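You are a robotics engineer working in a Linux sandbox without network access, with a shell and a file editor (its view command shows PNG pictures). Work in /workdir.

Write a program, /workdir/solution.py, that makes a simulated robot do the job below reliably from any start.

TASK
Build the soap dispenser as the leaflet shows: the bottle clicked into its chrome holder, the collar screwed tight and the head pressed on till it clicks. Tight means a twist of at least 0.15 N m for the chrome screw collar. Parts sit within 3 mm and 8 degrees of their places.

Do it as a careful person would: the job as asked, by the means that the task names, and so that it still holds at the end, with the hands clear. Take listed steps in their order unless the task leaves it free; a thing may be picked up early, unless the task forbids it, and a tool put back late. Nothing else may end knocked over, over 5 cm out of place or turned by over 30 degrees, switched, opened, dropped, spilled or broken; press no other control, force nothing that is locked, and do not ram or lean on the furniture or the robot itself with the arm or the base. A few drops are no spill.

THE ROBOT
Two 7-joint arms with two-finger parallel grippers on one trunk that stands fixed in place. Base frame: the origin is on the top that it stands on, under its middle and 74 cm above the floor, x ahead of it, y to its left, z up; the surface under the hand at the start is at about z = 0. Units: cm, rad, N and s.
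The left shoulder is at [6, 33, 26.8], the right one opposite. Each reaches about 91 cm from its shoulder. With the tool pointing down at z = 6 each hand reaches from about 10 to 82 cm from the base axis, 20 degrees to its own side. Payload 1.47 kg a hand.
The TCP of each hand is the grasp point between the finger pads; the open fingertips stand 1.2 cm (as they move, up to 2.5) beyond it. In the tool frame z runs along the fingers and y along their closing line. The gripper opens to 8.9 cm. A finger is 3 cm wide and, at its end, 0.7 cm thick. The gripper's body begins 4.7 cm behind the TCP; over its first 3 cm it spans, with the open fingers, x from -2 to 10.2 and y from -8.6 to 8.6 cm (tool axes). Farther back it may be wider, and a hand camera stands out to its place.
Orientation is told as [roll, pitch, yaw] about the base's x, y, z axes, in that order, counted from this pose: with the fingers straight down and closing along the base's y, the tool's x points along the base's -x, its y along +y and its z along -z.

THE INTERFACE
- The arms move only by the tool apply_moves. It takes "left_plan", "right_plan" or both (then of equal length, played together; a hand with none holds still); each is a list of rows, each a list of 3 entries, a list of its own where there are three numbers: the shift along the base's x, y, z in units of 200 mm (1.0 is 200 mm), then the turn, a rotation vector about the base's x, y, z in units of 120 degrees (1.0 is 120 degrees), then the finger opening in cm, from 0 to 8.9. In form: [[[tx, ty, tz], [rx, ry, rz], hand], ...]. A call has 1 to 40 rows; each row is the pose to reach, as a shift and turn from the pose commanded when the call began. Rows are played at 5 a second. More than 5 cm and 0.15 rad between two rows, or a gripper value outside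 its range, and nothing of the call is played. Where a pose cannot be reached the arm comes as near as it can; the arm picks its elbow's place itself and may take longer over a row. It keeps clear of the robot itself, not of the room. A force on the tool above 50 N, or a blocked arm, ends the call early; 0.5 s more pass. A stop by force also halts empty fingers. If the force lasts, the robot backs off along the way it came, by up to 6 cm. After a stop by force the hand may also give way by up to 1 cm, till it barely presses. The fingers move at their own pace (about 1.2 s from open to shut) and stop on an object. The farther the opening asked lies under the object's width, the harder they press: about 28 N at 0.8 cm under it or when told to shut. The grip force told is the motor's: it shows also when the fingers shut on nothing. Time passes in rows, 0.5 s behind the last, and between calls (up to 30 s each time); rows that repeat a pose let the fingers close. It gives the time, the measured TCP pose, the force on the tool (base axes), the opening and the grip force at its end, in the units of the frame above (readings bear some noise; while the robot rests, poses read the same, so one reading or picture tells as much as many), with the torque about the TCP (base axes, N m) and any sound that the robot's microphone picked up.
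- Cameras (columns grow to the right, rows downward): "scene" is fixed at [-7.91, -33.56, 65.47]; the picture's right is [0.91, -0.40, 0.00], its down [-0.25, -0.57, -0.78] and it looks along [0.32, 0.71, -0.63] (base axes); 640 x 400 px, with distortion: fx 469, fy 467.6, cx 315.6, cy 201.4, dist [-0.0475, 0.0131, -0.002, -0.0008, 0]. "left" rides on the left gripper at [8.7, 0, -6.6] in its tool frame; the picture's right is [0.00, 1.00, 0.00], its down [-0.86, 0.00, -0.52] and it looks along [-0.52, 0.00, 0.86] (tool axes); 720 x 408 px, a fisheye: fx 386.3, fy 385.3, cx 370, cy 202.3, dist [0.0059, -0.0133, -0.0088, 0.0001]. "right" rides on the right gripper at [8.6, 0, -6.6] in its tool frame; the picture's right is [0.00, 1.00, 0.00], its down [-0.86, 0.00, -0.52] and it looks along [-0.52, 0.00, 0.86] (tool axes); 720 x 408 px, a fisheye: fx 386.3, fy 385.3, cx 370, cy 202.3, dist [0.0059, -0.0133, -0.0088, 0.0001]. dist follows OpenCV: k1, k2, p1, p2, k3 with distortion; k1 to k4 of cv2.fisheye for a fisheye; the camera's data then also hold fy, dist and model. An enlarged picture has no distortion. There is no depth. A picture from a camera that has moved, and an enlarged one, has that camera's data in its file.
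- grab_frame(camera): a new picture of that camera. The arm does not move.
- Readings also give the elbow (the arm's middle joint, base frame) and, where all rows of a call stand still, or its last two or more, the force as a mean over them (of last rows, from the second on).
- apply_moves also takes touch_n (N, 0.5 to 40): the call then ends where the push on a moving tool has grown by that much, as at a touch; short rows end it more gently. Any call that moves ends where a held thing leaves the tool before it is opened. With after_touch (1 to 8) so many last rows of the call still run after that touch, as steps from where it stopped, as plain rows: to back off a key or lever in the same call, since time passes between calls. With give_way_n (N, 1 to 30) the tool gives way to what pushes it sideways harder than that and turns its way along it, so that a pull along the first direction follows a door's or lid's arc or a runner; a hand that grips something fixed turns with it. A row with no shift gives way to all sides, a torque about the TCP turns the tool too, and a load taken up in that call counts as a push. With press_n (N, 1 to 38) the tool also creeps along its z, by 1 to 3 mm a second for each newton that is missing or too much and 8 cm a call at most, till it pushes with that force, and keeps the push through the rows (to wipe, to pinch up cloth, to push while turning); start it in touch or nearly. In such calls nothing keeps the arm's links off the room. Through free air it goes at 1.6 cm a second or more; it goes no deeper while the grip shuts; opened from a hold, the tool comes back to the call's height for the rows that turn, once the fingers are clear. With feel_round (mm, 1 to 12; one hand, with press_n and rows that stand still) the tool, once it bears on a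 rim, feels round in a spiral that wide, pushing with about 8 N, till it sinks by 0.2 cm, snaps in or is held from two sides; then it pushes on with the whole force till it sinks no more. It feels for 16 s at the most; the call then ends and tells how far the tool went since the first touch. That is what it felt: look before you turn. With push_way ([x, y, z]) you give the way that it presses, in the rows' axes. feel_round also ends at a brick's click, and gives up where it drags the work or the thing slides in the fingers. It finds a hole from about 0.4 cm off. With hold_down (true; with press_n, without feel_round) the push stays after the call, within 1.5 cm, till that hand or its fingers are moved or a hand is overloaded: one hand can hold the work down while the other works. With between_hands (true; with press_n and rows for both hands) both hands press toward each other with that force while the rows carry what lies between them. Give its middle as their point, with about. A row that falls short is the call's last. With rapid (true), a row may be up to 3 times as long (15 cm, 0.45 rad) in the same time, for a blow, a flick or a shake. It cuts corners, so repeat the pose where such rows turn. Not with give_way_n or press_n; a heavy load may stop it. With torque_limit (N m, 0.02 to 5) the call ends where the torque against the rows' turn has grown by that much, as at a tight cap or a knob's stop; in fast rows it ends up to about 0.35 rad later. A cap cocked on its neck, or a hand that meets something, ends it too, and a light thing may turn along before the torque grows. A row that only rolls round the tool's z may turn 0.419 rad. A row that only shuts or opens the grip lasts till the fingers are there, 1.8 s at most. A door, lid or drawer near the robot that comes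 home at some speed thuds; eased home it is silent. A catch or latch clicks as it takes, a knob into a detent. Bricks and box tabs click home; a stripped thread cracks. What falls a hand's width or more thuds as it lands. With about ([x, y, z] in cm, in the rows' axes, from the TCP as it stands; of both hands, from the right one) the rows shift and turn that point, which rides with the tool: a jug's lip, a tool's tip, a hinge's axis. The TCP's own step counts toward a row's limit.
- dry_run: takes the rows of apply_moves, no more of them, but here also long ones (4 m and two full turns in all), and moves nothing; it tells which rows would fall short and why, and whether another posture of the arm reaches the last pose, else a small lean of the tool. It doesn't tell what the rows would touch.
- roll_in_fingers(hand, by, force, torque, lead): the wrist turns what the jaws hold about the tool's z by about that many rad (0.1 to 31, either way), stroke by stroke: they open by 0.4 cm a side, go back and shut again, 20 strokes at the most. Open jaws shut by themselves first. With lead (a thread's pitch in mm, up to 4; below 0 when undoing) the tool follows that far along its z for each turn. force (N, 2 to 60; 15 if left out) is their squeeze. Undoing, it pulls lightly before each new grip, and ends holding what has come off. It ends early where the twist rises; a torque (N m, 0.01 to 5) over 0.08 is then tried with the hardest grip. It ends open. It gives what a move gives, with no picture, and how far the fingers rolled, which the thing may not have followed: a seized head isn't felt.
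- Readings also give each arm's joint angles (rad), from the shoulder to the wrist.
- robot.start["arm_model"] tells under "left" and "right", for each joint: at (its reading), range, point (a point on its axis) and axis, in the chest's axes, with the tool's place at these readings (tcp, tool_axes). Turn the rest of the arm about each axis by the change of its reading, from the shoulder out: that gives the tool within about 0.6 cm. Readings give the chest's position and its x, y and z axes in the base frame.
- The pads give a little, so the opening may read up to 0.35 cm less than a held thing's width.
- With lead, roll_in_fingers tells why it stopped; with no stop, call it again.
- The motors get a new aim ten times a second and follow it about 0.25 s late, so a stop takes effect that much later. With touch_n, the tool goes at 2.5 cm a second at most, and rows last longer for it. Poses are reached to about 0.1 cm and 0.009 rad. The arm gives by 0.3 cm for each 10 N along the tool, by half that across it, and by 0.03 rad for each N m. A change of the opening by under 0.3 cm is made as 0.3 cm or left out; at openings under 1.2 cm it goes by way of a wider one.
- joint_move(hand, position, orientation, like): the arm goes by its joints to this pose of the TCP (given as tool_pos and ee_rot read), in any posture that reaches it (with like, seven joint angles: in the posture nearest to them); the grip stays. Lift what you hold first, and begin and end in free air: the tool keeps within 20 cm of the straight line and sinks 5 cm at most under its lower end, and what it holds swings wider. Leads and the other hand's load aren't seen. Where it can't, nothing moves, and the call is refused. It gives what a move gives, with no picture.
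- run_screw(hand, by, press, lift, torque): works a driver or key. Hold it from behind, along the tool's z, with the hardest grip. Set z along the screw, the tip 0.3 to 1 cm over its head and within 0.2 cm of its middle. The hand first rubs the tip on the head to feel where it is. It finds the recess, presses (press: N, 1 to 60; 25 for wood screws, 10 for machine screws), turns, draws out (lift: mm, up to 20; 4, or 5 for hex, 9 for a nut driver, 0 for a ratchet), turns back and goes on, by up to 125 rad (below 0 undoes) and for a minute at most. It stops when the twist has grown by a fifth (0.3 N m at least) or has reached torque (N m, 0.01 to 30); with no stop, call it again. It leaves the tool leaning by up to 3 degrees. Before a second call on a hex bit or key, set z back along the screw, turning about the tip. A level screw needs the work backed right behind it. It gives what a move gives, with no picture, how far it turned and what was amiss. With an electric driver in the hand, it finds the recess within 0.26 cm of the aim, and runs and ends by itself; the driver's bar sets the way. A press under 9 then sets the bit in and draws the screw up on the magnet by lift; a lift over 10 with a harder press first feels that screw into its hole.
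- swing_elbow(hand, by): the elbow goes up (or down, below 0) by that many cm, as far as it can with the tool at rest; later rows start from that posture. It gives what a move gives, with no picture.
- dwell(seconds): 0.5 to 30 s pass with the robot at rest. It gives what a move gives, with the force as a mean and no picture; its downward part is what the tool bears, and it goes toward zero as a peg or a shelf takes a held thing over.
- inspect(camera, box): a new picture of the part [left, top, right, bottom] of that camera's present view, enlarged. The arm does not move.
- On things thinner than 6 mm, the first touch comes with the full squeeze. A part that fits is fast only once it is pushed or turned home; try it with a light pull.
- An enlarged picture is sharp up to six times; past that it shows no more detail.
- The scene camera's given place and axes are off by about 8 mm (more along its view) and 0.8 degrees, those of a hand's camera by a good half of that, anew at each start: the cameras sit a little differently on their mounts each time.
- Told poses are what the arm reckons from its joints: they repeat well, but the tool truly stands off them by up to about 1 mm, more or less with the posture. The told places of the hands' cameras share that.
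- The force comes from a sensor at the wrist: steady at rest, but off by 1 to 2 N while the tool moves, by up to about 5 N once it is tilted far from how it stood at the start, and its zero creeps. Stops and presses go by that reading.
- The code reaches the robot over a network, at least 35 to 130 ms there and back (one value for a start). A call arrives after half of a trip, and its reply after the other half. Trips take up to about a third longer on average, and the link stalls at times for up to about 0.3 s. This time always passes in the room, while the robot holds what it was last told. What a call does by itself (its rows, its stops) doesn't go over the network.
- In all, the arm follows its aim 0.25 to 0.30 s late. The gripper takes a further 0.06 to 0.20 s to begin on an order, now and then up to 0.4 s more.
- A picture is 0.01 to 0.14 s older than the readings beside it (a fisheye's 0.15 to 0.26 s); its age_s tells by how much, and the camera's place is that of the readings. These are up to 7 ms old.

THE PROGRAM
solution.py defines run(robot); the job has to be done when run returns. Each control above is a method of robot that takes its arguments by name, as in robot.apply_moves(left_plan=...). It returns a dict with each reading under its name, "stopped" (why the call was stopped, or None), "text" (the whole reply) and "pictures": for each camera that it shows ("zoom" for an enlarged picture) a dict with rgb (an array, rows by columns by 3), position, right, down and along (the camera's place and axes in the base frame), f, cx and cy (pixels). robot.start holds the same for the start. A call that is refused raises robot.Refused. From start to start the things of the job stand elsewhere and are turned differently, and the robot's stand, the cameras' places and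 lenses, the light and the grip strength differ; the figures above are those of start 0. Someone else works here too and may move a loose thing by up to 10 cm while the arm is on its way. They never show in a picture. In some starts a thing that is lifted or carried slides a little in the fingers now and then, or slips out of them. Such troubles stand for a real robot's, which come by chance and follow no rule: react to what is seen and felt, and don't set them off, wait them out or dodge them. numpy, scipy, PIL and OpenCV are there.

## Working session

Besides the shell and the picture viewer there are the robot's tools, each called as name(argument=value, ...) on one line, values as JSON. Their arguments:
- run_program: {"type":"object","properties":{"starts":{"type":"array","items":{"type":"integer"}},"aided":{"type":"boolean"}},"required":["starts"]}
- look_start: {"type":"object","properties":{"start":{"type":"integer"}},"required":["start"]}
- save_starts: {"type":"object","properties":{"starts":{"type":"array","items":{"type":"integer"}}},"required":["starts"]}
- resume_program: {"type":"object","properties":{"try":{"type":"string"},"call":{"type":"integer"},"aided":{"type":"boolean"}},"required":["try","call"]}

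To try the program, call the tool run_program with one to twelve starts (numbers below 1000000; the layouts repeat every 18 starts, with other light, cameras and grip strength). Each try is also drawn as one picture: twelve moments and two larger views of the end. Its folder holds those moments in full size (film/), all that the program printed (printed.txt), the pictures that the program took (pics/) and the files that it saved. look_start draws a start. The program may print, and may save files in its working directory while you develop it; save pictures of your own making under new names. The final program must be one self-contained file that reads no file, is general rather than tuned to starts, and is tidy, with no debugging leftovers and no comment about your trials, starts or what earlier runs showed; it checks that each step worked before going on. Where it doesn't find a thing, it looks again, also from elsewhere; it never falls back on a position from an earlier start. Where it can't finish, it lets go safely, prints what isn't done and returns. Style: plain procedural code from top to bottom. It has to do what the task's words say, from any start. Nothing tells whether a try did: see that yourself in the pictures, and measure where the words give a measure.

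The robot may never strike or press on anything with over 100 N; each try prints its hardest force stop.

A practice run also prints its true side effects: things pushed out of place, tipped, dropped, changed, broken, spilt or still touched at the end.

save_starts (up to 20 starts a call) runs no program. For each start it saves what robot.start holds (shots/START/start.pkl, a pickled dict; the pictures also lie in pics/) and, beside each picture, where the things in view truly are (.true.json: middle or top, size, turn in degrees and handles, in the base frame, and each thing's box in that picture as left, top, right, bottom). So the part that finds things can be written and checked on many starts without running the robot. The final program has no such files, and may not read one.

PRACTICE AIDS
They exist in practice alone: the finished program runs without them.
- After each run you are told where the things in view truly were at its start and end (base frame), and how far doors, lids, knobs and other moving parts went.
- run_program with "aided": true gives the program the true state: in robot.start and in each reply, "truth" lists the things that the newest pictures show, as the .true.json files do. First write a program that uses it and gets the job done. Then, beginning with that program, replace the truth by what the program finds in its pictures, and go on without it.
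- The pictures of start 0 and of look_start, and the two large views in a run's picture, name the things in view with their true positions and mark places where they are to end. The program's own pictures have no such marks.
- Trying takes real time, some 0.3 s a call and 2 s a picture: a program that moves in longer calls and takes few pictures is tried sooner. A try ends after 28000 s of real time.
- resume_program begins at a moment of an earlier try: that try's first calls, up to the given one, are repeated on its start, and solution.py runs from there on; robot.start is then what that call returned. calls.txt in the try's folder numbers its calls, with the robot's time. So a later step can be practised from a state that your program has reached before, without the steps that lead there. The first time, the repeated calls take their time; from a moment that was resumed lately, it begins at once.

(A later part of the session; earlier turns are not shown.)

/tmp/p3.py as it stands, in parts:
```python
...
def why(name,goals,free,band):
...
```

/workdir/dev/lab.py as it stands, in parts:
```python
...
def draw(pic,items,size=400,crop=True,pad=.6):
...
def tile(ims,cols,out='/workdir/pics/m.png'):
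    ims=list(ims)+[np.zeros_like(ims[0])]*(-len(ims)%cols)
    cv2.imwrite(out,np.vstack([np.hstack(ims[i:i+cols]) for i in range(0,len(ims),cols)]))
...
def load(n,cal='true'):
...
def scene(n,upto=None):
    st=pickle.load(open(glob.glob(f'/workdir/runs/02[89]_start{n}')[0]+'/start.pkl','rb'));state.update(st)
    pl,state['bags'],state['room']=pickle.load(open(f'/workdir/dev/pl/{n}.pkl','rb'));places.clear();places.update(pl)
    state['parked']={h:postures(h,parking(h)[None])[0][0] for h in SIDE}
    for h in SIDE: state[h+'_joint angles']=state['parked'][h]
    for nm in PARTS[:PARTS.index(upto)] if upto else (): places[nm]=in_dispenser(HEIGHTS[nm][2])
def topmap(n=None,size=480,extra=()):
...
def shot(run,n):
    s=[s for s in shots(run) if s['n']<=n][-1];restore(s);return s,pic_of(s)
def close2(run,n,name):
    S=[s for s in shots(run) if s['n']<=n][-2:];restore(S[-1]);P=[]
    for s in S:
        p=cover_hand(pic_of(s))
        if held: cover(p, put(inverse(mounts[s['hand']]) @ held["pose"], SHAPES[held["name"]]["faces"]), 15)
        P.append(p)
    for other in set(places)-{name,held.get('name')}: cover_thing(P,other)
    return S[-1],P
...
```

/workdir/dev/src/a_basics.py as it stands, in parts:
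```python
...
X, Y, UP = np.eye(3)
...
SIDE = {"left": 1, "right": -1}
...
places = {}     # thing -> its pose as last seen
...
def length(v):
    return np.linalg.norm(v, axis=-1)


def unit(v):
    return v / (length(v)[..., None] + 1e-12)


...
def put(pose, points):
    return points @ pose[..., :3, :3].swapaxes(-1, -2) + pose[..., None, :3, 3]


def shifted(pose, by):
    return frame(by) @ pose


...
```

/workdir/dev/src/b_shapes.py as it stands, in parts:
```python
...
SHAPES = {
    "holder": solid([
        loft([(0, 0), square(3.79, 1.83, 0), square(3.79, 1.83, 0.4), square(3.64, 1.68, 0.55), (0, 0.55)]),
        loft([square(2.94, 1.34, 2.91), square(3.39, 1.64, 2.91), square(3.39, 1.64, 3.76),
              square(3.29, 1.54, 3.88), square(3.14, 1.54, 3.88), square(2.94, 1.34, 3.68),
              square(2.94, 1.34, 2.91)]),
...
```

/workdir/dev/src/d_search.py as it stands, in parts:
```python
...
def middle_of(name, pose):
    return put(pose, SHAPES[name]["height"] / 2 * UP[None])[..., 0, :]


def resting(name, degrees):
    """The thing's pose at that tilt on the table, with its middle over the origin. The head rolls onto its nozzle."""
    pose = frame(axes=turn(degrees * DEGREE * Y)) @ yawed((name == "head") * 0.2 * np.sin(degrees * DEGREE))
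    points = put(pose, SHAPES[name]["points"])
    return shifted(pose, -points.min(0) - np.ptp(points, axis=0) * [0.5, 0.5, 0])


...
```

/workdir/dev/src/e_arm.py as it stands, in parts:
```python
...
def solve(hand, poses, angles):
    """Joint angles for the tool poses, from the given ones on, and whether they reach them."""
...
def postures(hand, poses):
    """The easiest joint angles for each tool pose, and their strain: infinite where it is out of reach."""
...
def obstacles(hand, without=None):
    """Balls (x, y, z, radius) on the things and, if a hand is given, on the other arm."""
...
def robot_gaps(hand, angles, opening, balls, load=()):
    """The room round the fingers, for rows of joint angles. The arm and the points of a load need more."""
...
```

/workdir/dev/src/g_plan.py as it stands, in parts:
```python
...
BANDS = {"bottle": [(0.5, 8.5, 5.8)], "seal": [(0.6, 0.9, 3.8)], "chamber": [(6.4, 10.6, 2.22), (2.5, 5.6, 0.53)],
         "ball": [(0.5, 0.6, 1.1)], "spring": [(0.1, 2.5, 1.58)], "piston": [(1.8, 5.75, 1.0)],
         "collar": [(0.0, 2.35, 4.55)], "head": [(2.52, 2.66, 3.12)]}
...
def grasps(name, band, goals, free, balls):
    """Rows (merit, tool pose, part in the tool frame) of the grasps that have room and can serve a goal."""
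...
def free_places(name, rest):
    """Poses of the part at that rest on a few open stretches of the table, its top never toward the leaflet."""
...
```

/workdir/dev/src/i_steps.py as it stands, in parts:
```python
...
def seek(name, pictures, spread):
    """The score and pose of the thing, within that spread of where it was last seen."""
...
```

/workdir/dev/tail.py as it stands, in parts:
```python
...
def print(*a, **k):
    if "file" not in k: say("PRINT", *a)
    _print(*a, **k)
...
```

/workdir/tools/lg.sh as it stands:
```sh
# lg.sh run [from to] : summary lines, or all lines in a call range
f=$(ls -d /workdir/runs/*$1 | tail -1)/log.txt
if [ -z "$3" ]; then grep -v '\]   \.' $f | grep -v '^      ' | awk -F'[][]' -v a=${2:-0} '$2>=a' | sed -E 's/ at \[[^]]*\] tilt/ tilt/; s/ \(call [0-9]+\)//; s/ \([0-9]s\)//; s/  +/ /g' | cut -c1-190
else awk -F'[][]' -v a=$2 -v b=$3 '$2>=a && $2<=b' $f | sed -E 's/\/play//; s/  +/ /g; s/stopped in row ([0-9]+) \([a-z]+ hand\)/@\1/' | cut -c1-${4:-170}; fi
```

```bash
cd /workdir; bash tools/lg.sh 036_start0 | grep -v "note_load\|fit_mount\|close_in.*True" | sed -E 's/ \| TRUE \[[^]]*\]//' | cut -c1-150
```

```text
[29] survey 
[43] plan_grasp bottle goalz 0.6 left pitch 60 width 5.8 merit 1.54 at [24.36 42.42 3.6 ] way [0. 0. 8.]
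[49] find_near score 0.42 bottle tilt 90.0 tilt 90 yaw 3.0 err [-0.05 -0.01 -0.01]
[58] PRINT Mishap: the bottle has slipped out of the fingers
[72] survey 
[86] plan_grasp bottle goalz 0.6 left pitch 60 width 5.8 merit 1.02 at [24.93 43.08 3.6 ] way [0. 0. 8.]
[92] PRINT Mishap: the bottle is not where it was seen
[106] survey 
[122] plan_grasp bottle goalz 0.6 left pitch 50 width 5.8 merit 0.99 at [26.23 51.61 3.5 ] way [0. 0. 8.]
[128] find_near score 0.34 bottle tilt 90.0 tilt 90 yaw -55.0 err [-0.12 -0.1 -0.01]
[138] measure_load scores [0.58] in tool [-1.08 -0.01 1.71] bottle tilt 90.0 tilt 90 yaw 129.0 err [-0.19 -0.12 -0.07]
[146] aim score [0.48] spot [19.94 21.01 0. ] holder tilt 0.0
[147] measure_load scores [0.42] in tool [-1.59 -0.01 2.03] bottle tilt 0.3 tilt 3 yaw -90.0 err [-0.04 -0.24 -0.11]
[158] lower bottle True bottom [19.86 20.65 1.92]
[169] see_on_dispenser score [0.34] bottle tilt 2.5 tilt 0 yaw -92.0 err [ 0.01 -0.37 -0.1 ]
[185] press_on top 11.90 sounds ['snap']
[185] build_in ===== bottle DONE t=288.9 real=433 sounds ['snap'] (38s)
[208] plan_grasp seal goalz 11.8 right pitch 0 width 3.8 merit 1.96 at [27.73 31.23 2.8 ] way [0. 0. 8.]
[215] find_near score 0.63 seal tilt 0.0 tilt 0 yaw 54.0 err [-0.05 -0.07 -0.05]
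[225] measure_load scores [0.49] in tool [0.03 0. 2.3 ] seal tilt 0.0 tilt 0 yaw 54.0 err [0.06 0. 0.04]
[242] aim score [0.3] spot [19.88 20.97 0. ] bottle tilt 0.0 tilt 0 yaw -92.0 err [-0.12 -0.03 0.02]
[243] measure_load scores [0.5] in tool [0.03 0. 2.3 ] seal tilt 0.2 tilt 0 yaw -51.0 err [-0.03 0.03 0.08]
[246] lower seal True bottom [19.94 21. 11.81]
[257] see_on_dispenser score [0.49] seal tilt 2.7 tilt 0 yaw -51.0 err [-0.16 0.05 -0.27]
[270] press_on top 12.25 sounds ['snap']
[270] build_in ===== seal DONE t=359.3 real=531 sounds ['snap']
[272] plan_grasp chamber goalz 6.2 NONE
[278] find_near score 0.66 chamber tilt 83.0 tilt 83 yaw -171.0 err [ 0.09 -0.02 0.05]
[280] plan_grasp chamber goalz 6.2 NONE
[297] plan_grasp chamber goalz 0.4 left pitch 100 width 2.22 merit 1.37 at [ 9.14 18.65 3.24] way [ 0.19 -1.17 7.91]
[304] find_near score 0.56 chamber tilt 83.0 tilt 83 yaw -171.0 err [-0.02 0.02 0.05]
[314] measure_load scores [0.6] in tool [-1.56 -0. 1.85] chamber tilt 82.9 tilt 83 yaw -171.0 err [-0.01 0.02 0.08]
[318] measure_load scores [0.53] in tool [-1.76 0. 1.86] chamber tilt 82.1 tilt 82 yaw 0.0 err [-0.02 0. 0.1 ]
[334] plan_grasp chamber goalz 6.2 left pitch -70 width 2.22 merit 1.19 at [ 36.03 -14.02 3.2 ] way [0. 0. 8.]
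[340] find_near score 0.58 chamber tilt 82.9 tilt 83 yaw 0.0 err [-0.1 -0.08 0.08]
[350] measure_load scores [0.5] in tool [2.59 0. 2.75] chamber tilt 83.3 tilt 83 yaw 0.0 err [-0.04 0.04 0.08]
[358] aim score [0.] spot [19.94 21.01 0. ] seal tilt 0.0 tilt 0 yaw -51.0 err [-0.06 0.01 -0.03]
[359] measure_load scores [0.51] in tool [2.5 0.01 2.93] chamber tilt 3.2 tilt 3 yaw -90.0 err [-0.1 0.02 0.1 ]
[362] lower chamber True bottom [19.97 20.97 6.18]
[375] see_on_dispenser score [0.42] chamber tilt 0.1 tilt 0 yaw -94.0 err [-0.07 -0.04 0.08]
[386] press_on top 12.51 sounds ['snap']
[389] bore_shows ['chamber', 'ball'] [0.47]
[389] build_in ===== chamber DONE t=514.2 real=771 sounds ['snap'] (21s)
[410] plan_grasp ball goalz 12.7 right pitch 0 width 1.1 merit 1.90 at [14.43 2.68 4.48] way [0. 0. 8.]
[417] find_near score 0.40 ball tilt 0.0 tilt 0 yaw -77.0 err [-0.04 0.03 -0.05]
[427] measure_load scores [0.61] in tool [-0.33 0. 2.03] ball tilt 0.5 tilt 1 yaw -76.0 err [ 0. -0.03 -0.03]
[442] aim score [0.41] spot [19.91 20.94 0. ] chamber tilt 0.0 tilt 0 yaw -94.0 err [-0.09 -0.06 0.03]
[443] measure_load scores [0.47] in tool [-0.42 0. 1.94] ball tilt 0.1 tilt 1 yaw -76.0 err [-0.13 0.08 -0.1 ]
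[446] lower ball True bottom [19.88 20.95 12.65]
[452] bore_shows ['chamber', 'ball'] [0.68]
[452] build_in ===== ball DONE t=564.7 real=840 sounds ['snap']
[481] plan_grasp spring goalz 11.8 right pitch 0 width 1.58 merit 1.69 at [15.17 10.07 3.39] way [0. 0. 8.]
[488] find_near score 0.47 spring tilt 0.0 tilt 0 yaw 132.0 err [ 0.02 -0.06 -0.05]
[498] measure_load scores [0.55] in tool [-0.01 -0.01 2.22] spring tilt 0.4 tilt 0 yaw 132.0 err [ 0.04 -0.03 -0. ]
[515] aim score [0.4] spot [19.89 21.04 0. ] chamber tilt 0.0 tilt 0 yaw -93.0 err [-0.11 0.04 0.03]
[516] measure_load scores [0.48] in tool [-0.02 -0.01 2.04] spring tilt 0.1 tilt 0 yaw -16.0 err [-0.06 -0. -0. ]
[519] lower spring True bottom [19.87 21.07 11.86]
[525] bore_shows ['chamber', 'ball', 'spring'] [0.64]
[525] build_in ===== spring DONE t=630.8 real=938 sounds ['snap'] (14s)
[549] plan_grasp piston goalz 10.6 right pitch 0 width 1.0 merit 2.22 at [19.19 1.23 5.8 ] way [1.29 3.34 7.16] (11s)
[555] find_near score 0.46 piston tilt 0.0 tilt 0 yaw -77.0 err [ 0.02 -0.13 -0. ]
[565] measure_load scores [0.35] in tool [ 0.08 -0.02 1.6 ] piston tilt 0.0 tilt 1 yaw -77.0 err [-0.06 -0.06 0.05]
[582] aim score [0.39] spot [19.89 21.06 0. ] chamber tilt 0.0 tilt 0 yaw -93.0 err [-0.11 0.06 0.03]
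[583] measure_load scores [0.33] in tool [ 0.08 -0.02 1.6 ] piston tilt 0.2 tilt 0 yaw 178.0 err [0.02 0.01 0.04]
[596] lower piston True bottom [19.92 21.01 10.88]
[612] see_on_dispenser score [0.32] piston tilt 0.7 tilt 1 yaw 178.0 err [-0.09 -0.05 -0.07]
[612] build_in ===== piston DONE t=712.8 real=1093 sounds ['snap'] (16s)
[627] plan_grasp collar goalz 11.0 left pitch 0 width 4.55 merit 1.80 at [33. 46.64 2.84] way [0. 0. 8.]
[633] find_near score 0.50 collar tilt 0.0 tilt 0 yaw 88.0 err [ 0.01 -0.06 -0. ]
[643] measure_load scores [0.52] in tool [-0.01 0.01 1.21] collar tilt 0.4 tilt 0 yaw 88.0 err [-0.09 -0.01 -0.01]
[652] aim score [0.4] spot [19.92 20.96 0. ] chamber tilt 0.0 tilt 0 yaw -94.0 err [ 0.02 -0.04 0.03]
[657] aim score [0.26] spot [19.9 20.99 0. ] piston tilt 1.0 tilt 1 yaw 178.0 err [-0.05 0.03 -0. ]
[658] measure_load scores [0.51] in tool [-0.01 0.01 1.21] collar tilt 0.2 tilt 0 yaw 13.0 err [-0.01 -0.04 -0.07]
[661] lower collar True bottom [19.87 21.02 14.17]
[664] lower collar True bottom [19.96 21. 11.02]
[671] REFUSED joint_move it found no way there; nothing moved
[673] REFUSED joint_move it found no way there; nothing moved
[674] REFUSED joint_move it found no way there; nothing moved
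[675] REFUSED joint_move it found no way there; nothing moved
[677] REFUSED joint_move it found no way there; nothing moved
[682] see_on_dispenser score [0.34] collar tilt 0.6 tilt 0 yaw 13.0 err [ 0.02 -0.15 -0.07]
[949] see_on_dispenser score [0.34] collar tilt 0.6 tilt 0 yaw 13.0 err [ 0.04 -0.06 0.06]
[949] PRINT Mishap: the collar is not home
[954] see_on_dispenser score [0.33] collar tilt 0.5 tilt 0 yaw 13.0 err [-0.05 -0.06 -0.02]
[1009] see_on_dispenser score [0.31] collar tilt 0.9 tilt 0 yaw 2.0 err [-0.09 -0.13 -0.23]
[1009] build_in ===== collar DONE t=1121.6 real=1603 sounds ['snap', 'pop', 'snap', 'pop', 'snap']
[1020] plan_grasp head goalz 16.9 right pitch 0 width 3.12 merit 2.10 at [29.1 16.8 3.59] way [0. 0. 8.] (18s)
[1027] find_near score 0.53 head tilt 0.0 tilt 0 yaw -174.0 err [-0.1 -0.01 0. ]
[1037] measure_load scores [0.44] in tool [-0. 0. 2.15] head tilt 0.1 tilt 1 yaw -174.0 err [-0.02 0.02 0.02]
[1048] aim score [0.26] spot [19.93 20.91 0. ] piston tilt 4.4 tilt 1 yaw 176.0 err [-0.31 -0.16 -0.01]
[1049] measure_load scores [0.47] in tool [-0. 0. 2.15] head tilt 0.2 tilt 1 yaw -91.0 err [ 0.03 -0.05 0.05]
[1058] lower head True bottom [19.98 20.95 17.29]
[1076] see_on_dispenser score [0.49] head tilt 0.8 tilt 1 yaw -90.0 err [-0.11 -0.1 -0.03]
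[1097] press_on top 19.11 sounds ['snap', 'pop', 'snap', 'pop', 'snap', 'snap']
[1097] build_in ===== head DONE t=1226.7 real=1829 sounds ['snap', 'pop', 'snap', 'pop', 'snap', 'snap'] (25s)
[1099] PRINT The dispenser is built.
[1099] END cpu 204 real 1833
```

```bash
cd /workdir; for r in 2 6; do bash tools/lg.sh 036_start$r | grep -B7 -A2 "PRINT Mis" | sed -E 's/ \| TRUE \[[^]]*\]//' | cut -c1-150; done; bash tools/lg.sh 036_start4 | grep -B5 -m1 "PRINT Mis"; tail -qn1 runs/036*/log.txt
```

```text
[414] bore_shows ['chamber', 'ball'] [0.68]
[414] build_in ===== ball DONE t=458.1 real=706 sounds ['snap']
[431] plan_grasp spring goalz 11.8 left pitch 10 width 1.58 merit 1.47 at [ 13.23 -11.11 4.38] way [0. 0. 8.]
[437] find_near score 0.44 spring tilt 5.8 tilt 0 yaw -146.0 err [ 0.05 -0.04 -0.3 ]
[442] close_in spring True last score [0.13]
[444] note_load in tool [-0.12 0. 2.31] spring tilt 5.8 tilt 4 yaw -149.0 err [-0.06 0. -0.37]
[447] measure_load scores [0.33] in tool [-0.11 -0.01 2.1 ] spring tilt 5.3 tilt 4 yaw -149.0 err [-0.03 -0.04 -0.21]
[447] PRINT Mishap: the spring does not go in as it is held
[448] measure_load scores [0.31] in tool [-0.11 -0.01 2.1 ] spring tilt 5.3 tilt 4 yaw -149.0 err [-0.03 -0.04 -0.11]
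[452] measure_load scores [0.35] in tool [-0.24 -0.01 2.11] spring tilt 2.8 tilt 3 yaw 136.0 err [-0.08 0.21 -0.19]
--
[558] measure_load scores [0.44] in tool [-0. -0.02 1.63] piston tilt 0.3 tilt 0 yaw -111.0 err [ 0. -0.01 -0. ]
[568] aim score [0.39] spot [20.03 20.84 0. ] chamber tilt 0.0 tilt 0 yaw -121.0 err [ 0.03 -0.16 0.03]
[569] measure_load scores [0.41] in tool [-0. -0.02 1.63] piston tilt 0.1 tilt 0 yaw -126.0 err [-0.04 0.03 0.03]
[581] lower piston True bottom [20.05 20.9 10.72]
[597] see_on_dispenser score [0.24] piston tilt 2.1 tilt 0 yaw -126.0 err [-0.03 -0.16 -0.06]
[597] build_in ===== piston DONE t=629.6 real=1013 sounds ['snap'] (12s)
[618] plan_grasp collar goalz 11.0 right pitch 20 width 4.55 merit 1.58 at [ 4.85 17.99 3.1 ] way [5.66 0. 5.66]
[619] PRINT Mishap: the right arm has no clear way
[638] plan_grasp collar goalz 11.0 left pitch -20 width 4.55 merit 1.54 at [ 4.71 18.51 3.08] way [0. 0. 8.]
[645] find_near score 0.58 collar tilt 0.0 tilt 0 yaw 142.0 err [-0.06 0.09 -0. ]
[16] fit_mount left 0.52
[29] fit_mount right 0.49
[29] survey 
[41] plan_grasp bottle goalz 0.6 right pitch -50 width 5.8 merit 1.53 at [13.6 10.47 3.9 ] way [0. 0. 8.]
[48] find_near score 0.28 bottle tilt 90.0 tilt 90 yaw -42.0 err [ 0.09 0. -0.01]
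[50] MOVED bottle [12.4, 10.8, 2.9] -> [12.5, 4.9, 2.9] since call 49
[51] PRINT Mishap: the hand met something on its way to the bottle
[65] plan_grasp bottle goalz 0.6 left pitch -50 width 5.8 merit 1.47 at [13.72 10.45 3.9 ] way [0. 0. 8.]
[71] find_near score 0.40 bottle tilt 90.0 tilt 90 yaw -108.0 err [ 0.03 0.05 -0.01]
--
[99] REFUSED joint_move it found no way there; nothing moved
[100] REFUSED joint_move it found no way there; nothing moved
[102] REFUSED joint_move it found no way there; nothing moved
[103] REFUSED joint_move it found no way there; nothing moved
[104] REFUSED joint_move it found no way there; nothing moved
[105] REFUSED joint_move it found no way there; nothing moved
[107] REFUSED joint_move it found no way there; nothing moved
[107] PRINT Mishap: the left arm has no clear way
[108] measure_load scores [0.49] in tool [-0.31 -0.02 1.59] bottle tilt 38.8 tilt 39 yaw 139.0 err [-0.06 0.1 -0.1 ]
[112] measure_load scores [0.48] in tool [-0.31 -0.02 1.59] bottle tilt 90.0 tilt 90 yaw 49.0 err [ 0.03 -0.04 -0.14]
[153] build_in ===== seal DONE t=211.6 real=321 sounds ['snap']
[158] plan_grasp chamber goalz 6.2 NONE
[164] find_near score 0.54 chamber tilt 83.0 | TRUE [19.0, -30.0, 1.0] tilt 83 yaw -124.0 err [0.19 0.08 0.05]
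[169] plan_grasp chamber goalz 6.2 NONE
[173] plan_grasp chamber goalz 0.4 NONE
[173] PRINT Mishap: no hand can get at the chamber
[1099] END cpu 204 real 1833
[842] END cpu 177 real 1611
[342] END cpu 199 real 760
[703] END cpu 160 real 1505
```

```bash
cd /workdir; bash tools/lg.sh 036_start0 50 58; bash tools/lg.sh 036_start0 665 712 230;  cat /tmp/p3.py; python - <<'EOF'
exec(open('/workdir/dev/lab.py').read())
s,P=close2('036_start4',164,'chamber')
ims=[draw(p,[(SHAPES['chamber'],places['chamber'])],480,crop=False) for p in P]+[topmap(4)]
s,P=close2('036_start0',92,'bottle')
ims+=[draw(p,[(SHAPES['bottle'],places['bottle'])],480,crop=False) for p in P[:1]]
print(s['truth']['bottle'],middle_of('bottle',places['bottle']))
s,p=shot('036_start0',389);ims.append(cv2.resize(p['rgb'][240:480,240:480,::-1],(480,480)))
ims.append(topmap(0))
tile(ims,3)
EOF
```

```text
[50] . glide/move l [24.1, 42.07, 11.69] F [0.6, -0.5, 0.9] Mz -0.04 o 6.8 0.1 
[51] . close_in/move l [24.08, 42.12, 5.81] F [-0.3, -0.3, 0.4] Mz 0.0 o 6.8 0.1 {'touch_n': 5} 
[52] . close_in/move l [24.05, 42.12, 4.24] F [0.3, -0.2, 0.8] Mz -0.01 o 6.8 0.0 {'touch_n': 5} 
[53] . close_in/move l [24.15, 42.05, 3.66] F [0.0, -0.2, 0.7] Mz 0.0 o 6.8 0.1 {'touch_n': 5} 
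[54] close_in bottle True last score [0.57] (1s)
[55] . pick_up/grip l [24.15, 42.05, 3.68] F [0.3, -0.4, 0.8] Mz 0.0 o 5.8 28.0 
[56] note_load in tool [-1.45 -0. 1.72] bottle at [22.3 41.02 2.92] tilt 90.0 | TRUE [22.3, 41.1, 2.9] tilt 90 yaw -57.0 (call 56) err [-0. -0.08 0.02] (0s)
[57] . pick_up/move l [24.16, 42.07, 7.63] F [0.0, -0.2, -1.5] Mz -0.01 o 5.8 28.0 {'touch_n': 10} 
[58] . glide/move l [24.06, 42.06, 11.62] F [0.1, -0.4, 0.6] Mz -0.02 o 4.76 0.1 @4: the held thing left the tool; the commanded p 
[58] PRINT Mishap: the bottle has slipped out of the fingers
[665] . let_go/grip l [19.97, 20.98, 13.91] F [0.1, -0.2, 0.1] Mz 0.01 o 5.04 0.0 
[666] . let_go/grip l [19.97, 20.98, 13.9] F [0.3, -0.3, -0.1] Mz 0.01 o 5.52 0.2 
[667] . glide/move l [19.93, 21.01, 24.28] F [0.4, -0.3, -0.1] Mz 0.01 o 5.52 0.0 
[668] . park/travel/swing l [25.96, 45.02, 45.02] F [0.4, -0.4, 0.0] Mz 0.0 o 5.52 0.0 
[669] . go/grip r [25.99, -45.02, 44.95] F [0.4, 0.0, 0.3] Mz 0.01 o 5.64 0.1 
[670] . go_to_any/travel/swing r [16.42, 7.74, 42.0] F [0.3, 0.0, 0.4] Mz 0.01 o 5.64 0.1 
[671] REFUSED joint_move it found no way there; nothing moved
[672] . go_to_any/travel/swing r [19.46, 19.31, 29.92] F [0.4, -0.2, 0.1] Mz 0.0 o 5.64 0.1 
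[673] REFUSED joint_move it found no way there; nothing moved
[674] REFUSED joint_move it found no way there; nothing moved
[675] REFUSED joint_move it found no way there; nothing moved
[676] . go_to_any/travel/swing r [19.43, 19.26, 29.98] F [0.1, 0.0, 0.3] Mz 0.0 o 5.64 0.0 
[677] REFUSED joint_move it found no way there; nothing moved
[678] . go_to_any/travel/swing r [19.94, 21.0, 23.82] F [0.2, 0.0, 0.0] Mz 0.0 o 5.64 0.2 
[681] . glide/move r [19.96, 15.0, 23.86] F [0.2, 0.0, 0.3] Mz 0.01 o 5.64 0.1 
[682] see_on_dispenser score [0.34] collar at [20.02 20.85 12.63] tilt 0.6 | TRUE [20.0, 21.0, 12.7] tilt 0 yaw 13.0 (call 682) err [ 0.02 -0.15 -0.07] (1s)
[683] . glide/move r [19.98, 20.83, 23.87] F [0.1, 0.0, 0.4] Mz 0.0 o 5.64 0.0 
[684] . come_down/move r [19.94, 20.83, 23.27] F [0.3, 0.1, 0.5] Mz 0.01 o 5.64 0.1 {'touch_n': 4} 
[685] . come_down/move r [19.94, 20.81, 23.27] F [0.2, 0.1, 0.5] Mz 0.01 o 5.64 0.0 {'touch_n': 4} 
[686] . come_down/move r [19.94, 20.81, 23.27] F [0.2, 0.2, 0.4] Mz 0.0 o 5.64 0.0 {'touch_n': 4} 
[688] . dry right hand would fall short: row 1 (row 1: the arm would meet the other arm; short by 0.0 cm and 0.244 rad; no clear posture reaches the last pose from here; it does with the tool turned by [0.07, 0.262, 0.0] rad about
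[689] . dry right hand would fall short: row 1 (row 1: the arm would meet the other arm; short by 0.0 cm and 0.489 rad; no clear posture reaches the last pose from here; it does with the tool turned by [0.122, 0.227, 0.0] rad abou
[690] . dry right hand would fall short: row 1 (row 1: the arm would meet the other arm; short by 0.0 cm and 0.75 rad; another posture of the arm reaches the last pose)
[691] . dry right hand would fall short: row 1 (row 1: the arm would meet the other arm; short by 0.0 cm and 0.995 rad; another posture of the arm reaches the last pose)
[692] . dry right hand would fall short: row 1 (row 1: the arm would meet the other arm; short by 0.0 cm and 1.257 rad; another posture of the arm reaches the last pose)
[693] . dry right hand would fall short: row 1 (row 1: the arm would meet the other arm; short by 0.0 cm and 1.501 rad; another posture of the arm reaches the last pose)
[694] . screw_collar/roll r [19.95, 20.81, 23.27] F [0.4, 0.2, 0.5] Mz 0.0 o 5.64 0.1 
[695] . screw_collar/move r [19.93, 20.81, 23.28] F [0.2, 0.1, 0.4] Mz 0.0 o 5.64 0.1 
[696] . screw_collar/grip r [19.93, 20.82, 23.28] F [0.2, 0.1, 0.3] Mz 0.0 o 3.72 0.1 
[697] . screw_collar/roll r [19.96, 20.84, 22.91] F [0.3, 0.1, 0.3] Mz 0.01 o 3.72 0.1 {'press_n': 4, 'torque_limit': 0.1} 
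[698] . screw_collar/grip r [19.97, 20.84, 22.9] F [0.2, 0.2, 0.3] Mz 0.02 o 5.64 0.0 
[699] . screw_collar/roll r [19.97, 20.84, 22.9] F [0.2, 0.2, 0.3] Mz 0.0 o 5.64 0.0 
[700] . screw_collar/move r [19.96, 20.81, 23.25] F [0.1, 0.3, 0.2] Mz 0.0 o 5.64 0.0 
[701] . screw_collar/grip r [19.96, 20.8, 23.25] F [0.2, 0.3, 0.2] Mz 0.0 o 3.72 0.1 
[702] . screw_collar/roll r [19.95, 20.83, 22.9] F [0.3, 0.1, 0.3] Mz 0.01 o 3.72 0.1 {'press_n': 4, 'torque_limit': 0.1} 
[703] . screw_collar/grip r [19.95, 20.82, 22.89] F [0.3, 0.2, 0.5] Mz 0.01 o 5.64 0.0 
[704] . screw_collar/roll r [19.94, 20.83, 22.9] F [0.3, 0.2, 0.3] Mz 0.01 o 5.64 0.2 
[705] . screw_collar/move r [19.96, 20.82, 23.24] F [0.3, 0.1, 0.3] Mz 0.01 o 5.64 0.0 
[706] . screw_collar/grip r [19.96, 20.81, 23.23] F [0.2, 0.1, 0.3] Mz 0.0 o 3.72 0.0 
[707] . screw_collar/roll r [19.97, 20.82, 22.9] F [0.3, 0.1, 0.3] Mz 0.01 o 3.72 0.0 {'press_n': 4, 'torque_limit': 0.1} 
[708] . screw_collar/grip r [19.97, 20.82, 22.9] F [0.3, 0.2, 0.3] Mz 0.01 o 5.64 0.1 
[709] . screw_collar/roll r [19.97, 20.82, 22.91] F [0.2, 0.2, 0.3] Mz 0.0 o 5.64 0.1 
[710] . screw_collar/move r [19.99, 20.82, 23.34] F [0.2, 0.0, 0.2] Mz 0.0 o 5.64 0.0 
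[711] . screw_collar/grip r [19.98, 20.82, 23.33] F [0.3, 0.1, 0.1] Mz 0.01 o 3.72 0.0 
[712] . screw_collar/roll r [19.97, 20.77, 22.98] F [0.1, 0.2, 0.1] Mz 0.01 o 3.72 0.0 {'press_n': 4, 'torque_limit': 0.1} 
exec(open('/workdir/dev/lab.py').read())
in_reach=lambda *a,**k:True
from collections import Counter
def why(name,goals,free,band):
    balls = {hand: obstacles(hand, name) for hand in SIDE}
    rows = grasps(name, band, goals, free,obstacles(None, name));c=Counter(rows=len(rows))
    for hand in SIDE if rows else ():
        angles, strain = postures(hand, np.array([row[1] for row in rows]))
        for (m,pose,grasp),a,s in list(zip(rows,angles,strain))[:150]:
            if s==np.inf: c[hand+' ik']+=1;continue
            if robot_gaps(hand, a[None], band[2]+1, balls[hand])[0] < 0.06: c[hand+' gap']+=1;continue
            if not way_out(hand, name, band[2]+1, pose, a, grasp, balls[hand]): c[hand+' way']+=1;continue
            if landing(hand, name, band[2]+1, grasp, goals, balls[hand])[0]==np.inf: c[hand+' land']+=1;continue
            c[hand+' ok']+=1
    return dict(c)
if __name__=='__main__':
  for n,upto,nm in ((0,'chamber','chamber'),(1,None,'chamber'),(1,'spring','spring'),(14,'chamber','chamber'),(16,'chamber','chamber'),(16,None,'chamber')):
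    scene(n,upto);b=state['bags'];state['bags']=b[length(b[:,:2]-places['board'][:2,3])>15]
    print(n,nm,places[nm][:3,2:].T.round(2).tolist(),[why(nm,free_places(nm),-9,b) for b in BANDS[nm]])
{'name': 'frosted square bottle', 'centre': [24.9, 50.4, 2.9], 'size': [5.8, 5.8, 11.4], 'yaw': 122.0, 'tilt': 90, 'foot_top_z': [0.0, 5.8], 'n': 92} [23.112 42.041  2.893]
```

View /workdir/pics/m.png

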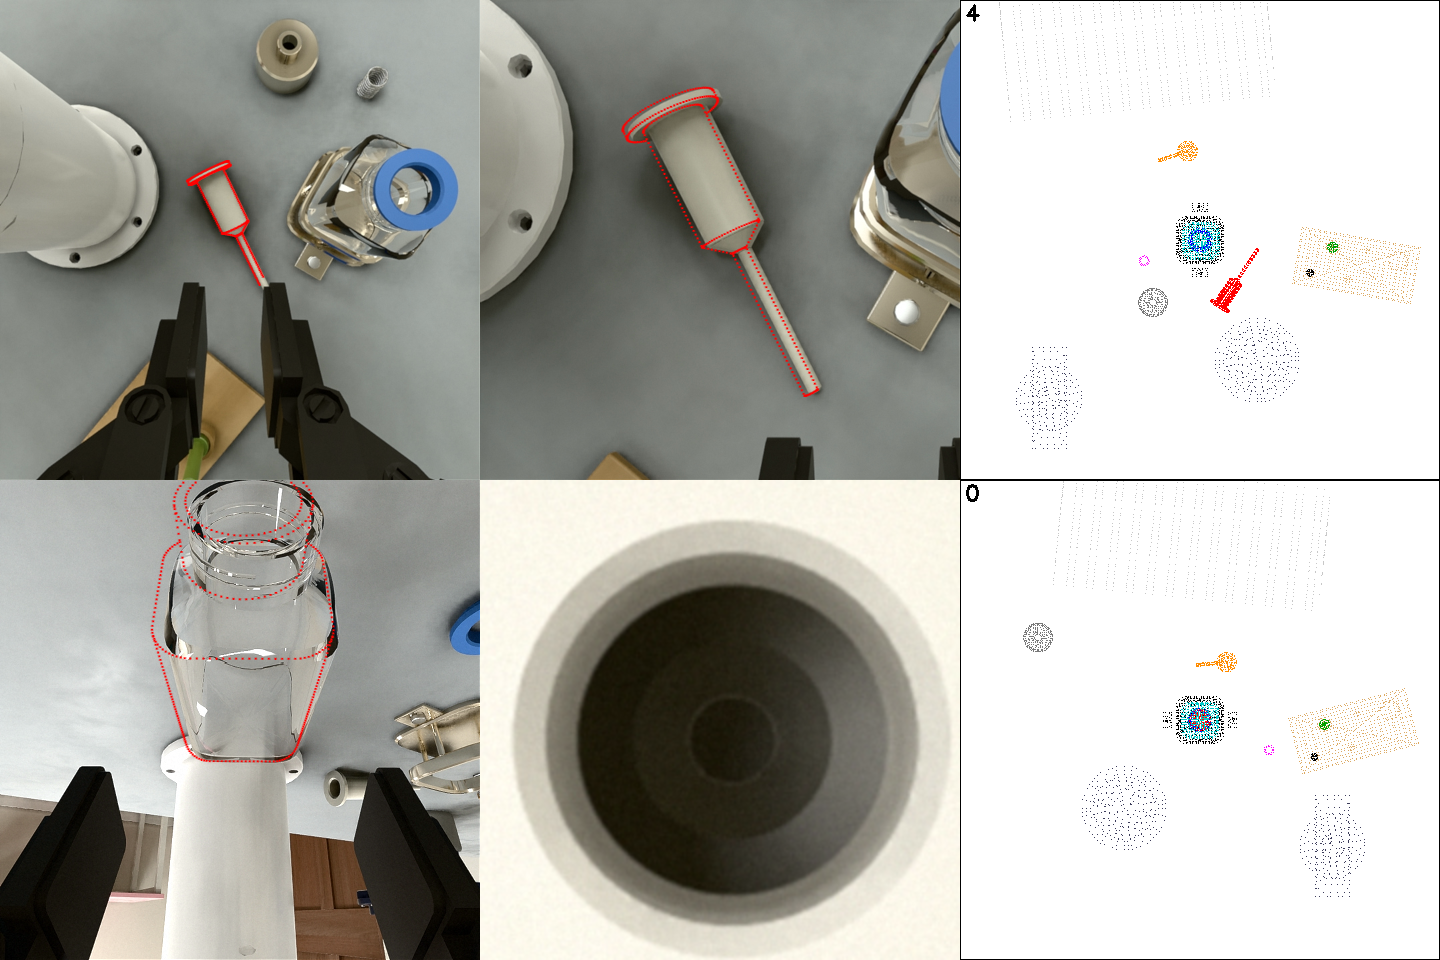

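```bash
cd /workdir; sed -i '/^if __name__/,$d' /tmp/p3.py; cat > /tmp/p4.py <<'EOF'
exec(open('/tmp/p3.py').read())
for n,upto,nm in ((4,'chamber','chamber'),(4,None,'chamber'),(1,None,'chamber')):
    scene(n,upto)
    print(n,upto,places[nm][:3,2:].T.round(2).tolist(),[why(nm,free_places(nm,resting(nm,83)),-9,b) for b in BANDS[nm]])
P,T,st=load(1)
scene(1)
ims=[draw(p,[(SHAPES['chamber'],places['chamber'])],480,pad=.9) for p in P[:3]]
print(T['chamber'],places['holder'])
tile(ims+[topmap(1)],2)
EOF
python /tmp/p4.py; ls -d runs/*start1
```

```text
4 chamber [[-0.82, 0.56, 0.12], [23.58, -32.98, 0.38]] [{'rows': 4, 'left ok': 4, 'right ik': 4}, {'rows': 1, 'left gap': 1, 'right ik': 1}]
4 None [[-0.82, 0.56, 0.12], [23.58, -32.98, 0.38]] [{'rows': 19, 'left ok': 14, 'left gap': 2, 'left ik': 3, 'right ik': 18, 'right ok': 1}, {'rows': 11, 'left gap': 5, 'left ok': 4, 'left ik': 2, 'right ik': 9, 'right ok': 2}]
1 None [[-0.68, 0.59, 0.44], [34.61, 17.21, 0.23]] [{'rows': 16, 'left way': 4, 'left ik': 9, 'left gap': 3, 'right way': 12, 'right gap': 4}, {'rows': 0}]
{'name': 'white pump chamber', 'centre': [31.0, 20.4, 2.6], 'size': [3.4, 3.2, 11.0], 'yaw': -128.0, 'tilt': 64, 'foot_top_z': [-1.4, 6.6]} [[-0.003 -1.    -0.    29.974]
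 [ 1.    -0.003 -0.    20.993]
 [ 0.    -0.     1.    -0.   ]
 [ 0.     0.     0.     1.   ]]
runs/028_start1
```

View /workdir/pics/m.png

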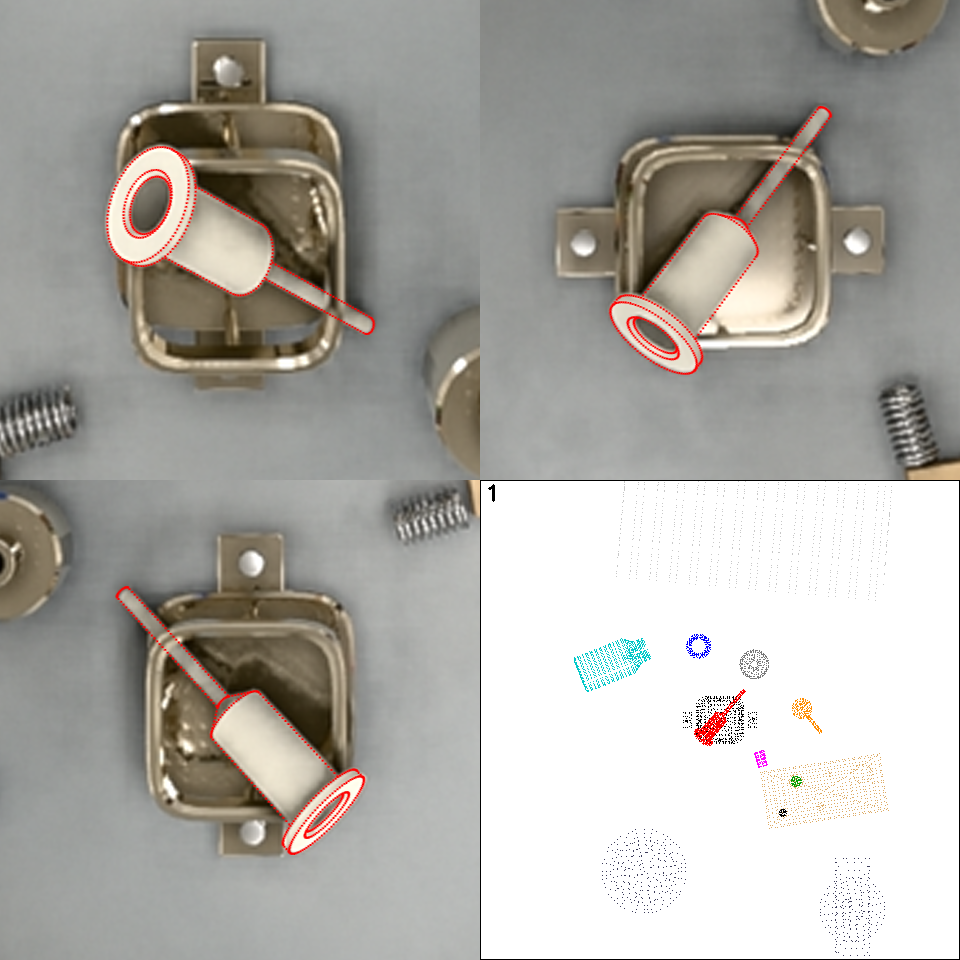

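```bash
cd /workdir; cat > /tmp/p5.py <<'EOF'
exec(open('/tmp/p3.py').read())
scene(1);name='chamber';balls=obstacles(None,name);p=places[name];axis=p[:3,2]
near = balls[length(balls[:, :3] - p[:3, 3]) < 20]
for way in unit(np.array([UP,UP+axis,.5*UP+axis,.35*UP+axis,.2*UP+axis,.1*UP+axis,axis])):
    path=shifted(p,np.outer([0, 0.5, 1, 1.5, 2, 3, 4, 5, 6, 7, 8], way))
    print(way,np.array([(cdist(m, near[:, :3]) - near[:, 3]).min() for m in put(path, SHAPES[name]["skin"])]).round(2))
rows=grasps(name,BANDS[name][0],free_places(name,resting(name,83)),-9,balls)
for hand in SIDE:
  A,S=postures(hand,np.array([r[1] for r in rows]))
  for (m,pose,g),a,s in zip(rows,A,S):
    way=unit(.3*UP+axis);path=shifted(pose,np.outer([0, 0.5, 1, 1.5, 2, 3, 4, 5, 6, 7, 8], way))
    an,ok=solve(hand,path,np.tile(a,(11,1)))
    if s<9: print(hand,round(m,2),pose[:3,2].round(2),ok.sum(),robot_gaps(hand,an,3.2,obstacles(hand,name)).round(2))
EOF
python /tmp/p5.py; bash tools/lg.sh 036_start6 | grep "collar"; bash tools/lg.sh 036_start6 80 107 200
```

```text
[0. 0. 1.] [0.09 0.32 0.2  0.07 0.1  0.09 0.99 1.88 2.77 3.66 4.55]
[-0.399  0.346  0.849] [ 0.09  0.35  0.55  0.32  0.12 -0.    0.07  0.62  1.5   2.44  3.38]
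[-0.521  0.452  0.724] [0.09 0.26 0.41 0.55 0.41 0.1  0.28 0.79 1.52 2.34 3.22]
[-0.566  0.491  0.662] [0.09 0.22 0.35 0.44 0.56 0.32 0.35 0.91 1.62 2.38 2.85]
[-0.614  0.533  0.582] [0.09 0.18 0.27 0.31 0.37 0.52 0.59 1.18 1.76 1.99 2.13]
[-0.646  0.561  0.518] [0.09 0.15 0.21 0.22 0.23 0.3  0.44 0.95 1.37 1.47 1.55]
[-0.677  0.588  0.442] [0.09 0.12 0.16 0.14 0.09 0.1  0.16 0.7  0.87 0.88 0.88]
left 1.46 [ 0.21  0.12 -0.97] 7 [ 0.12 -0.03 -0.03 -0.03 -0.03  0.07  0.73  2.11  1.8   1.47  1.12]
left 1.25 [ 0.21  0.12 -0.97] 6 [ 0.12 -0.03 -0.03 -0.03 -0.03  0.07  0.98  2.39  3.    3.    3.  ]
left 1.09 [-0.03  0.37 -0.93] 7 [ 0.12 -0.03 -0.03  0.    0.12  0.5   0.98  1.73  2.51  2.93  1.42]
left 0.96 [ 0.42 -0.36 -0.83] 2 [-0.63 -0.74 -0.79 -0.62 -0.32 -0.88 -1.02 -1.14 -1.25 -1.34 -1.4 ]
left 0.85 [ 0.42 -0.36 -0.83] 3 [-0.63 -0.74 -0.85 -0.79 -0.6  -0.69 -0.99 -0.73 -0.89 -1.02 -1.13]
left 0.81 [-0.03  0.37 -0.93] 11 [ 0.12 -0.03 -0.03  0.    0.12  0.5   0.98  1.74  2.52  2.94  3.  ]
left 0.58 [ 0.51 -0.27 -0.82] 3 [-0.92 -1.07 -1.2  -1.13 -1.04 -0.94 -0.94 -0.92 -0.99 -1.16 -1.3 ]
right 1.46 [ 0.21  0.12 -0.97] 11 [ 0.12 -0.03 -0.03 -0.03 -0.03  0.07  0.7   1.4   1.57  1.31  1.07]
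right 1.25 [ 0.21  0.12 -0.97] 11 [ 0.12 -0.03 -0.03 -0.03 -0.03  0.07  0.7   1.4   2.17  2.42  2.14]
right 1.17 [ 0.32 -0.01 -0.95] 11 [ 0.13 -0.03 -0.03 -0.03 -0.03  0.46  1.26  1.39  1.15  0.93  0.73]
right 1.09 [-0.03  0.37 -0.93] 11 [ 0.12 -0.03 -0.03  0.    0.12  0.5   0.98  1.74  2.52  2.79  2.28]
right 1.0 [ 0.32 -0.01 -0.95] 11 [ 0.13 -0.03 -0.03 -0.03 -0.03  0.46  1.26  1.53  1.33  1.13  0.93]
right 0.99 [-0.55  0.47 -0.69] 11 [ 0.12  0.12  0.06  0.01 -0.02  0.31  0.98  1.72  2.11  2.32  2.54]
right 0.96 [ 0.42 -0.36 -0.83] 11 [-0.3  -0.41 -0.52 -0.62 -0.71 -0.85 -0.94 -1.03 -1.12 -1.2  -1.29]
right 0.93 [ 0.3  -0.26 -0.92] 11 [ 0.21  0.19 -0.02  0.1   0.26  0.82  0.67  0.52  0.38  0.23  0.09]
right 0.92 [ 0.18 -0.16 -0.97] 11 [ 0.11 -0.02 -0.03  0.15  0.46  1.2   1.76  1.52  1.29  1.1   0.89]
right 0.85 [ 0.42 -0.36 -0.83] 11 [-0.3  -0.41 -0.52 -0.62 -0.71 -0.85 -0.94 -1.03 -1.12 -1.2  -1.29]
right 0.81 [-0.03  0.37 -0.93] 11 [ 0.12 -0.03 -0.03  0.    0.12  0.5   0.98  1.74  2.52  2.82  2.71]
right 0.79 [ 0.3  -0.26 -0.92] 11 [ 0.21  0.19 -0.02  0.1   0.26  0.82  0.67  0.52  0.38  0.23  0.09]
right 0.77 [-0.63  0.54 -0.56] 11 [ 0.2   0.19  0.04 -0.02  0.05  0.57  1.28  1.61  1.78  1.9   2.09]
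right 0.74 [ 0.18 -0.16 -0.97] 11 [ 0.11 -0.02 -0.03  0.15  0.46  1.2   1.98  1.89  1.69  1.49  1.29]
right 0.58 [ 0.51 -0.27 -0.82] 11 [-0.61 -0.75 -0.88 -1.01 -1.13 -1.33 -1.47 -1.56 -1.66 -1.76 -1.86]
right 0.47 [ 0.51 -0.27 -0.82] 11 [-0.61 -0.75 -0.88 -1.01 -1.13 -1.33 -1.47 -1.56 -1.66 -1.76 -1.86]
[515] plan_grasp collar goalz 11.0 left pitch 0 width 4.55 merit 1.86 at [27.15 8.12 2.84] way [0. 0. 8.]
[521] find_near score 0.58 collar tilt 0.0 | TRUE [27.2, 8.2, 1.7] tilt 0 yaw -31.0 err [-0.11 0.03 -0. ]
[526] close_in collar True last score [0.43]
[528] note_load in tool [ 0.01 -0. 1.16] collar tilt 0.0 | TRUE [27.2, 8.2, 1.7] tilt 0 yaw -31.0 err [-0.02 0.05 -0.01]
[531] measure_load scores [0.55] in tool [ 0.01 -0. 1.16] collar tilt 0.5 | TRUE [27.0, 8.2, 9.7] tilt 0 yaw -31.0 err [0.02 0.08 0. ]
[545] measure_load scores [0.52] in tool [ 0.01 -0. 1.16] collar tilt 0.1 | TRUE [20.1, -9.0, 23.1] tilt 0 yaw -46.0 err [ 0.06 0.01 -0.03]
[548] lower collar True bottom [19.75 -8.76 14.22]
[561] lower collar True bottom [19.93 -8.93 11.19]
[570] see_on_dispenser score [0.35] collar tilt 0.7 | TRUE [20.0, -9.0, 12.7] tilt 0 yaw -47.0 err [-0.08 0.09 -0.12]
[622] see_on_dispenser score [0.32] collar tilt 1.3 | TRUE [20.0, -9.0, 12.0] tilt 0 yaw -56.0 err [-0.04 0.15 -0.31]
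[622] build_in ===== collar DONE t=717.5 real=1239 sounds ['snap', 'pop', 'snap', 'pop', 'snap'] (10s)
[81] . dry left hand would fall short: row 1 (row 1: joint 7 at its end (1 is at the shoulder); short by 3.7 cm and 0.157 rad; another posture of the arm reaches the last pose)
[81] plan_grasp bottle goalz 0.6 left pitch 50 width 5.8 merit 1.62 at [13.75 4.56 3.9 ] way [ 2.6 -0.85 7.52] (3s)
[82] . close_in/travel/swing l [16.44, 3.81, 11.41] F [0.1, 0.1, -0.2] Mz 0.0 o 6.8 0.0 
[85] . glide/move l [10.39, 7.7, 11.39] F [0.3, 0.1, 0.0] Mz 0.01 o 6.8 0.1 
[86] find_near score 0.40 bottle at [12.42 4.94 2.89] tilt 90.0 | TRUE [12.5, 4.9, 2.9] tilt 90 yaw -108.0 (call 86) err [-0.08 0.04 -0.01] (1s)
[87] . glide/move l [16.29, 3.67, 11.47] F [0.0, 0.2, -0.4] Mz 0.02 o 6.8 0.2 
[88] . close_in/move l [14.23, 4.34, 5.91] F [0.4, 0.0, 0.0] Mz 0.02 o 6.8 0.1 {'touch_n': 5} 
[89] . close_in/move l [13.89, 4.42, 4.57] F [-0.1, 0.2, -0.2] Mz 0.01 o 6.8 0.1 {'touch_n': 5} 
[90] . close_in/move l [13.66, 4.64, 3.91] F [0.7, -0.2, -0.3] Mz 0.01 o 6.8 0.0 {'touch_n': 5} 
[91] close_in bottle True last score [0.5] (2s)
[92] . pick_up/grip l [13.62, 4.57, 3.88] F [0.0, 0.2, -0.1] Mz 0.03 o 5.79 27.8 
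[93] note_load in tool [-0.31 -0.02 1.59] bottle at [12.44 4.97 2.85] tilt 89.7 | TRUE [12.5, 4.9, 2.9] tilt 90 yaw -108.0 (call 93) err [-0.06 0.07 -0.05] (0s)
[94] . pick_up/move l [14.96, 4.15, 7.73] F [0.2, 0.1, -2.2] Mz 0.01 o 5.79 27.8 {'touch_n': 10} 
[95] . glide/move l [16.27, 3.75, 11.39] F [0.4, -0.2, -2.2] Mz -0.01 o 5.79 27.8 
[96] measure_load scores [0.58] in tool [-0.31 -0.02 1.59] bottle at [15.07 4.15 10.38] tilt 90.3 | TRUE [15.2, 4.1, 10.4] tilt 91 yaw -25.0 (call 96) err [-0.13 0.05 -0.02] (0s)
[98] . carry/travel/swing l [33.14, 0.05, 30.08] F [-0.1, 0.0, -2.2] Mz -0.01 o 5.79 28.1 
[99] REFUSED joint_move it found no way there; nothing moved
[100] REFUSED joint_move it found no way there; nothing moved
[101] . carry/travel/swing l [33.01, 0.04, 17.92] F [0.1, 0.3, -2.6] Mz -0.01 o 5.79 27.3 
[102] REFUSED joint_move it found no way there; nothing moved
[103] REFUSED joint_move it found no way there; nothing moved
[104] REFUSED joint_move it found no way there; nothing moved
[105] REFUSED joint_move it found no way there; nothing moved
[106] . carry/travel/swing l [33.04, 0.02, 30.01] F [0.2, -0.1, -2.2] Mz -0.01 o 5.79 28.1 
[107] REFUSED joint_move it found no way there; nothing moved
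[107] PRINT Mishap: the left arm has no clear way
```

```bash
cd /workdir; grep -h "aim.*piston" runs/036_start*/log.txt | cut -c1-170; cat > /tmp/a1.py <<'EOF'
exec(open('/workdir/dev/lab.py').read())
ims=[]
for run in ('036_start6','036_start2'):
  for l in open(f'runs/{run}/log.txt'):
    if ' aim ' in l and 'piston' in l:
        n=int(l[1:l.index(']')]);s,P=close2(run,n,'piston')
        sc,pose=seek('piston',P,[.2,.2,.17,.04,.04,0]);print(run,n,sc,put(pose,6.8*UP[None]))
        ims+=[draw(p,[(SHAPES['piston'],pose)],360,pad=.9) for p in P]
tile(ims,4)
EOF
python /tmp/a1.py
```

```text
[657] aim score [0.26] spot [19.9  20.99  0.  ] piston at [19.85 21.03 14.  ] tilt 1.0 | TRUE [19.9, 21.0, 14.0] tilt 1 yaw 178.0 (call 657) err [-0.05  0.03 -0.  ] (1s)
[1048] aim score [0.26] spot [19.93 20.91  0.  ] piston at [19.69 20.84 13.99] tilt 4.4 | TRUE [20.0, 21.0, 14.0] tilt 1 yaw 176.0 (call 1048) err [-0.31 -0.16 -0.01] (1s
[668] aim score [0.31] spot [19.72 20.97  0.  ] piston at [19.69 20.95 14.  ] tilt 0.6 | TRUE [20.0, 20.8, 14.0] tilt 0 yaw -126.0 (call 668) err [-0.31  0.15 -0.  ] (1s)
[796] aim score [0.23] spot [19.94 20.93  0.  ] piston at [20.   20.89 14.  ] tilt 1.2 | TRUE [20.0, 21.0, 14.0] tilt 0 yaw -131.0 (call 796) err [ 0.   -0.11 -0.  ] (1s)
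[544] aim score [0.24] spot [19.8  -8.72  0.  ] piston at [19.78 -8.77 14.  ] tilt 0.9 | TRUE [19.9, -8.9, 14.0] tilt 1 yaw -83.0 (call 544) err [-0.12  0.13 -0.  ] (1s)
[657] aim score [0.29] spot [19.77 -9.11  0.  ] piston at [19.77 -9.14 14.  ] tilt 0.4 | TRUE [19.9, -9.0, 14.0] tilt 0 yaw -89.0 (call 657) err [-0.13 -0.14 -0.  ] (1s)
036_start6 544 0.33254054661133053 [[19.802 -8.723 17.194]]
036_start6 657 0.32488103379265537 [[19.783 -9.105 17.217]]
036_start2 668 0.32438124458523837 [[19.645 21.029 16.965]]
036_start2 796 0.24953186793147392 [[19.953 20.918 17.462]]
```

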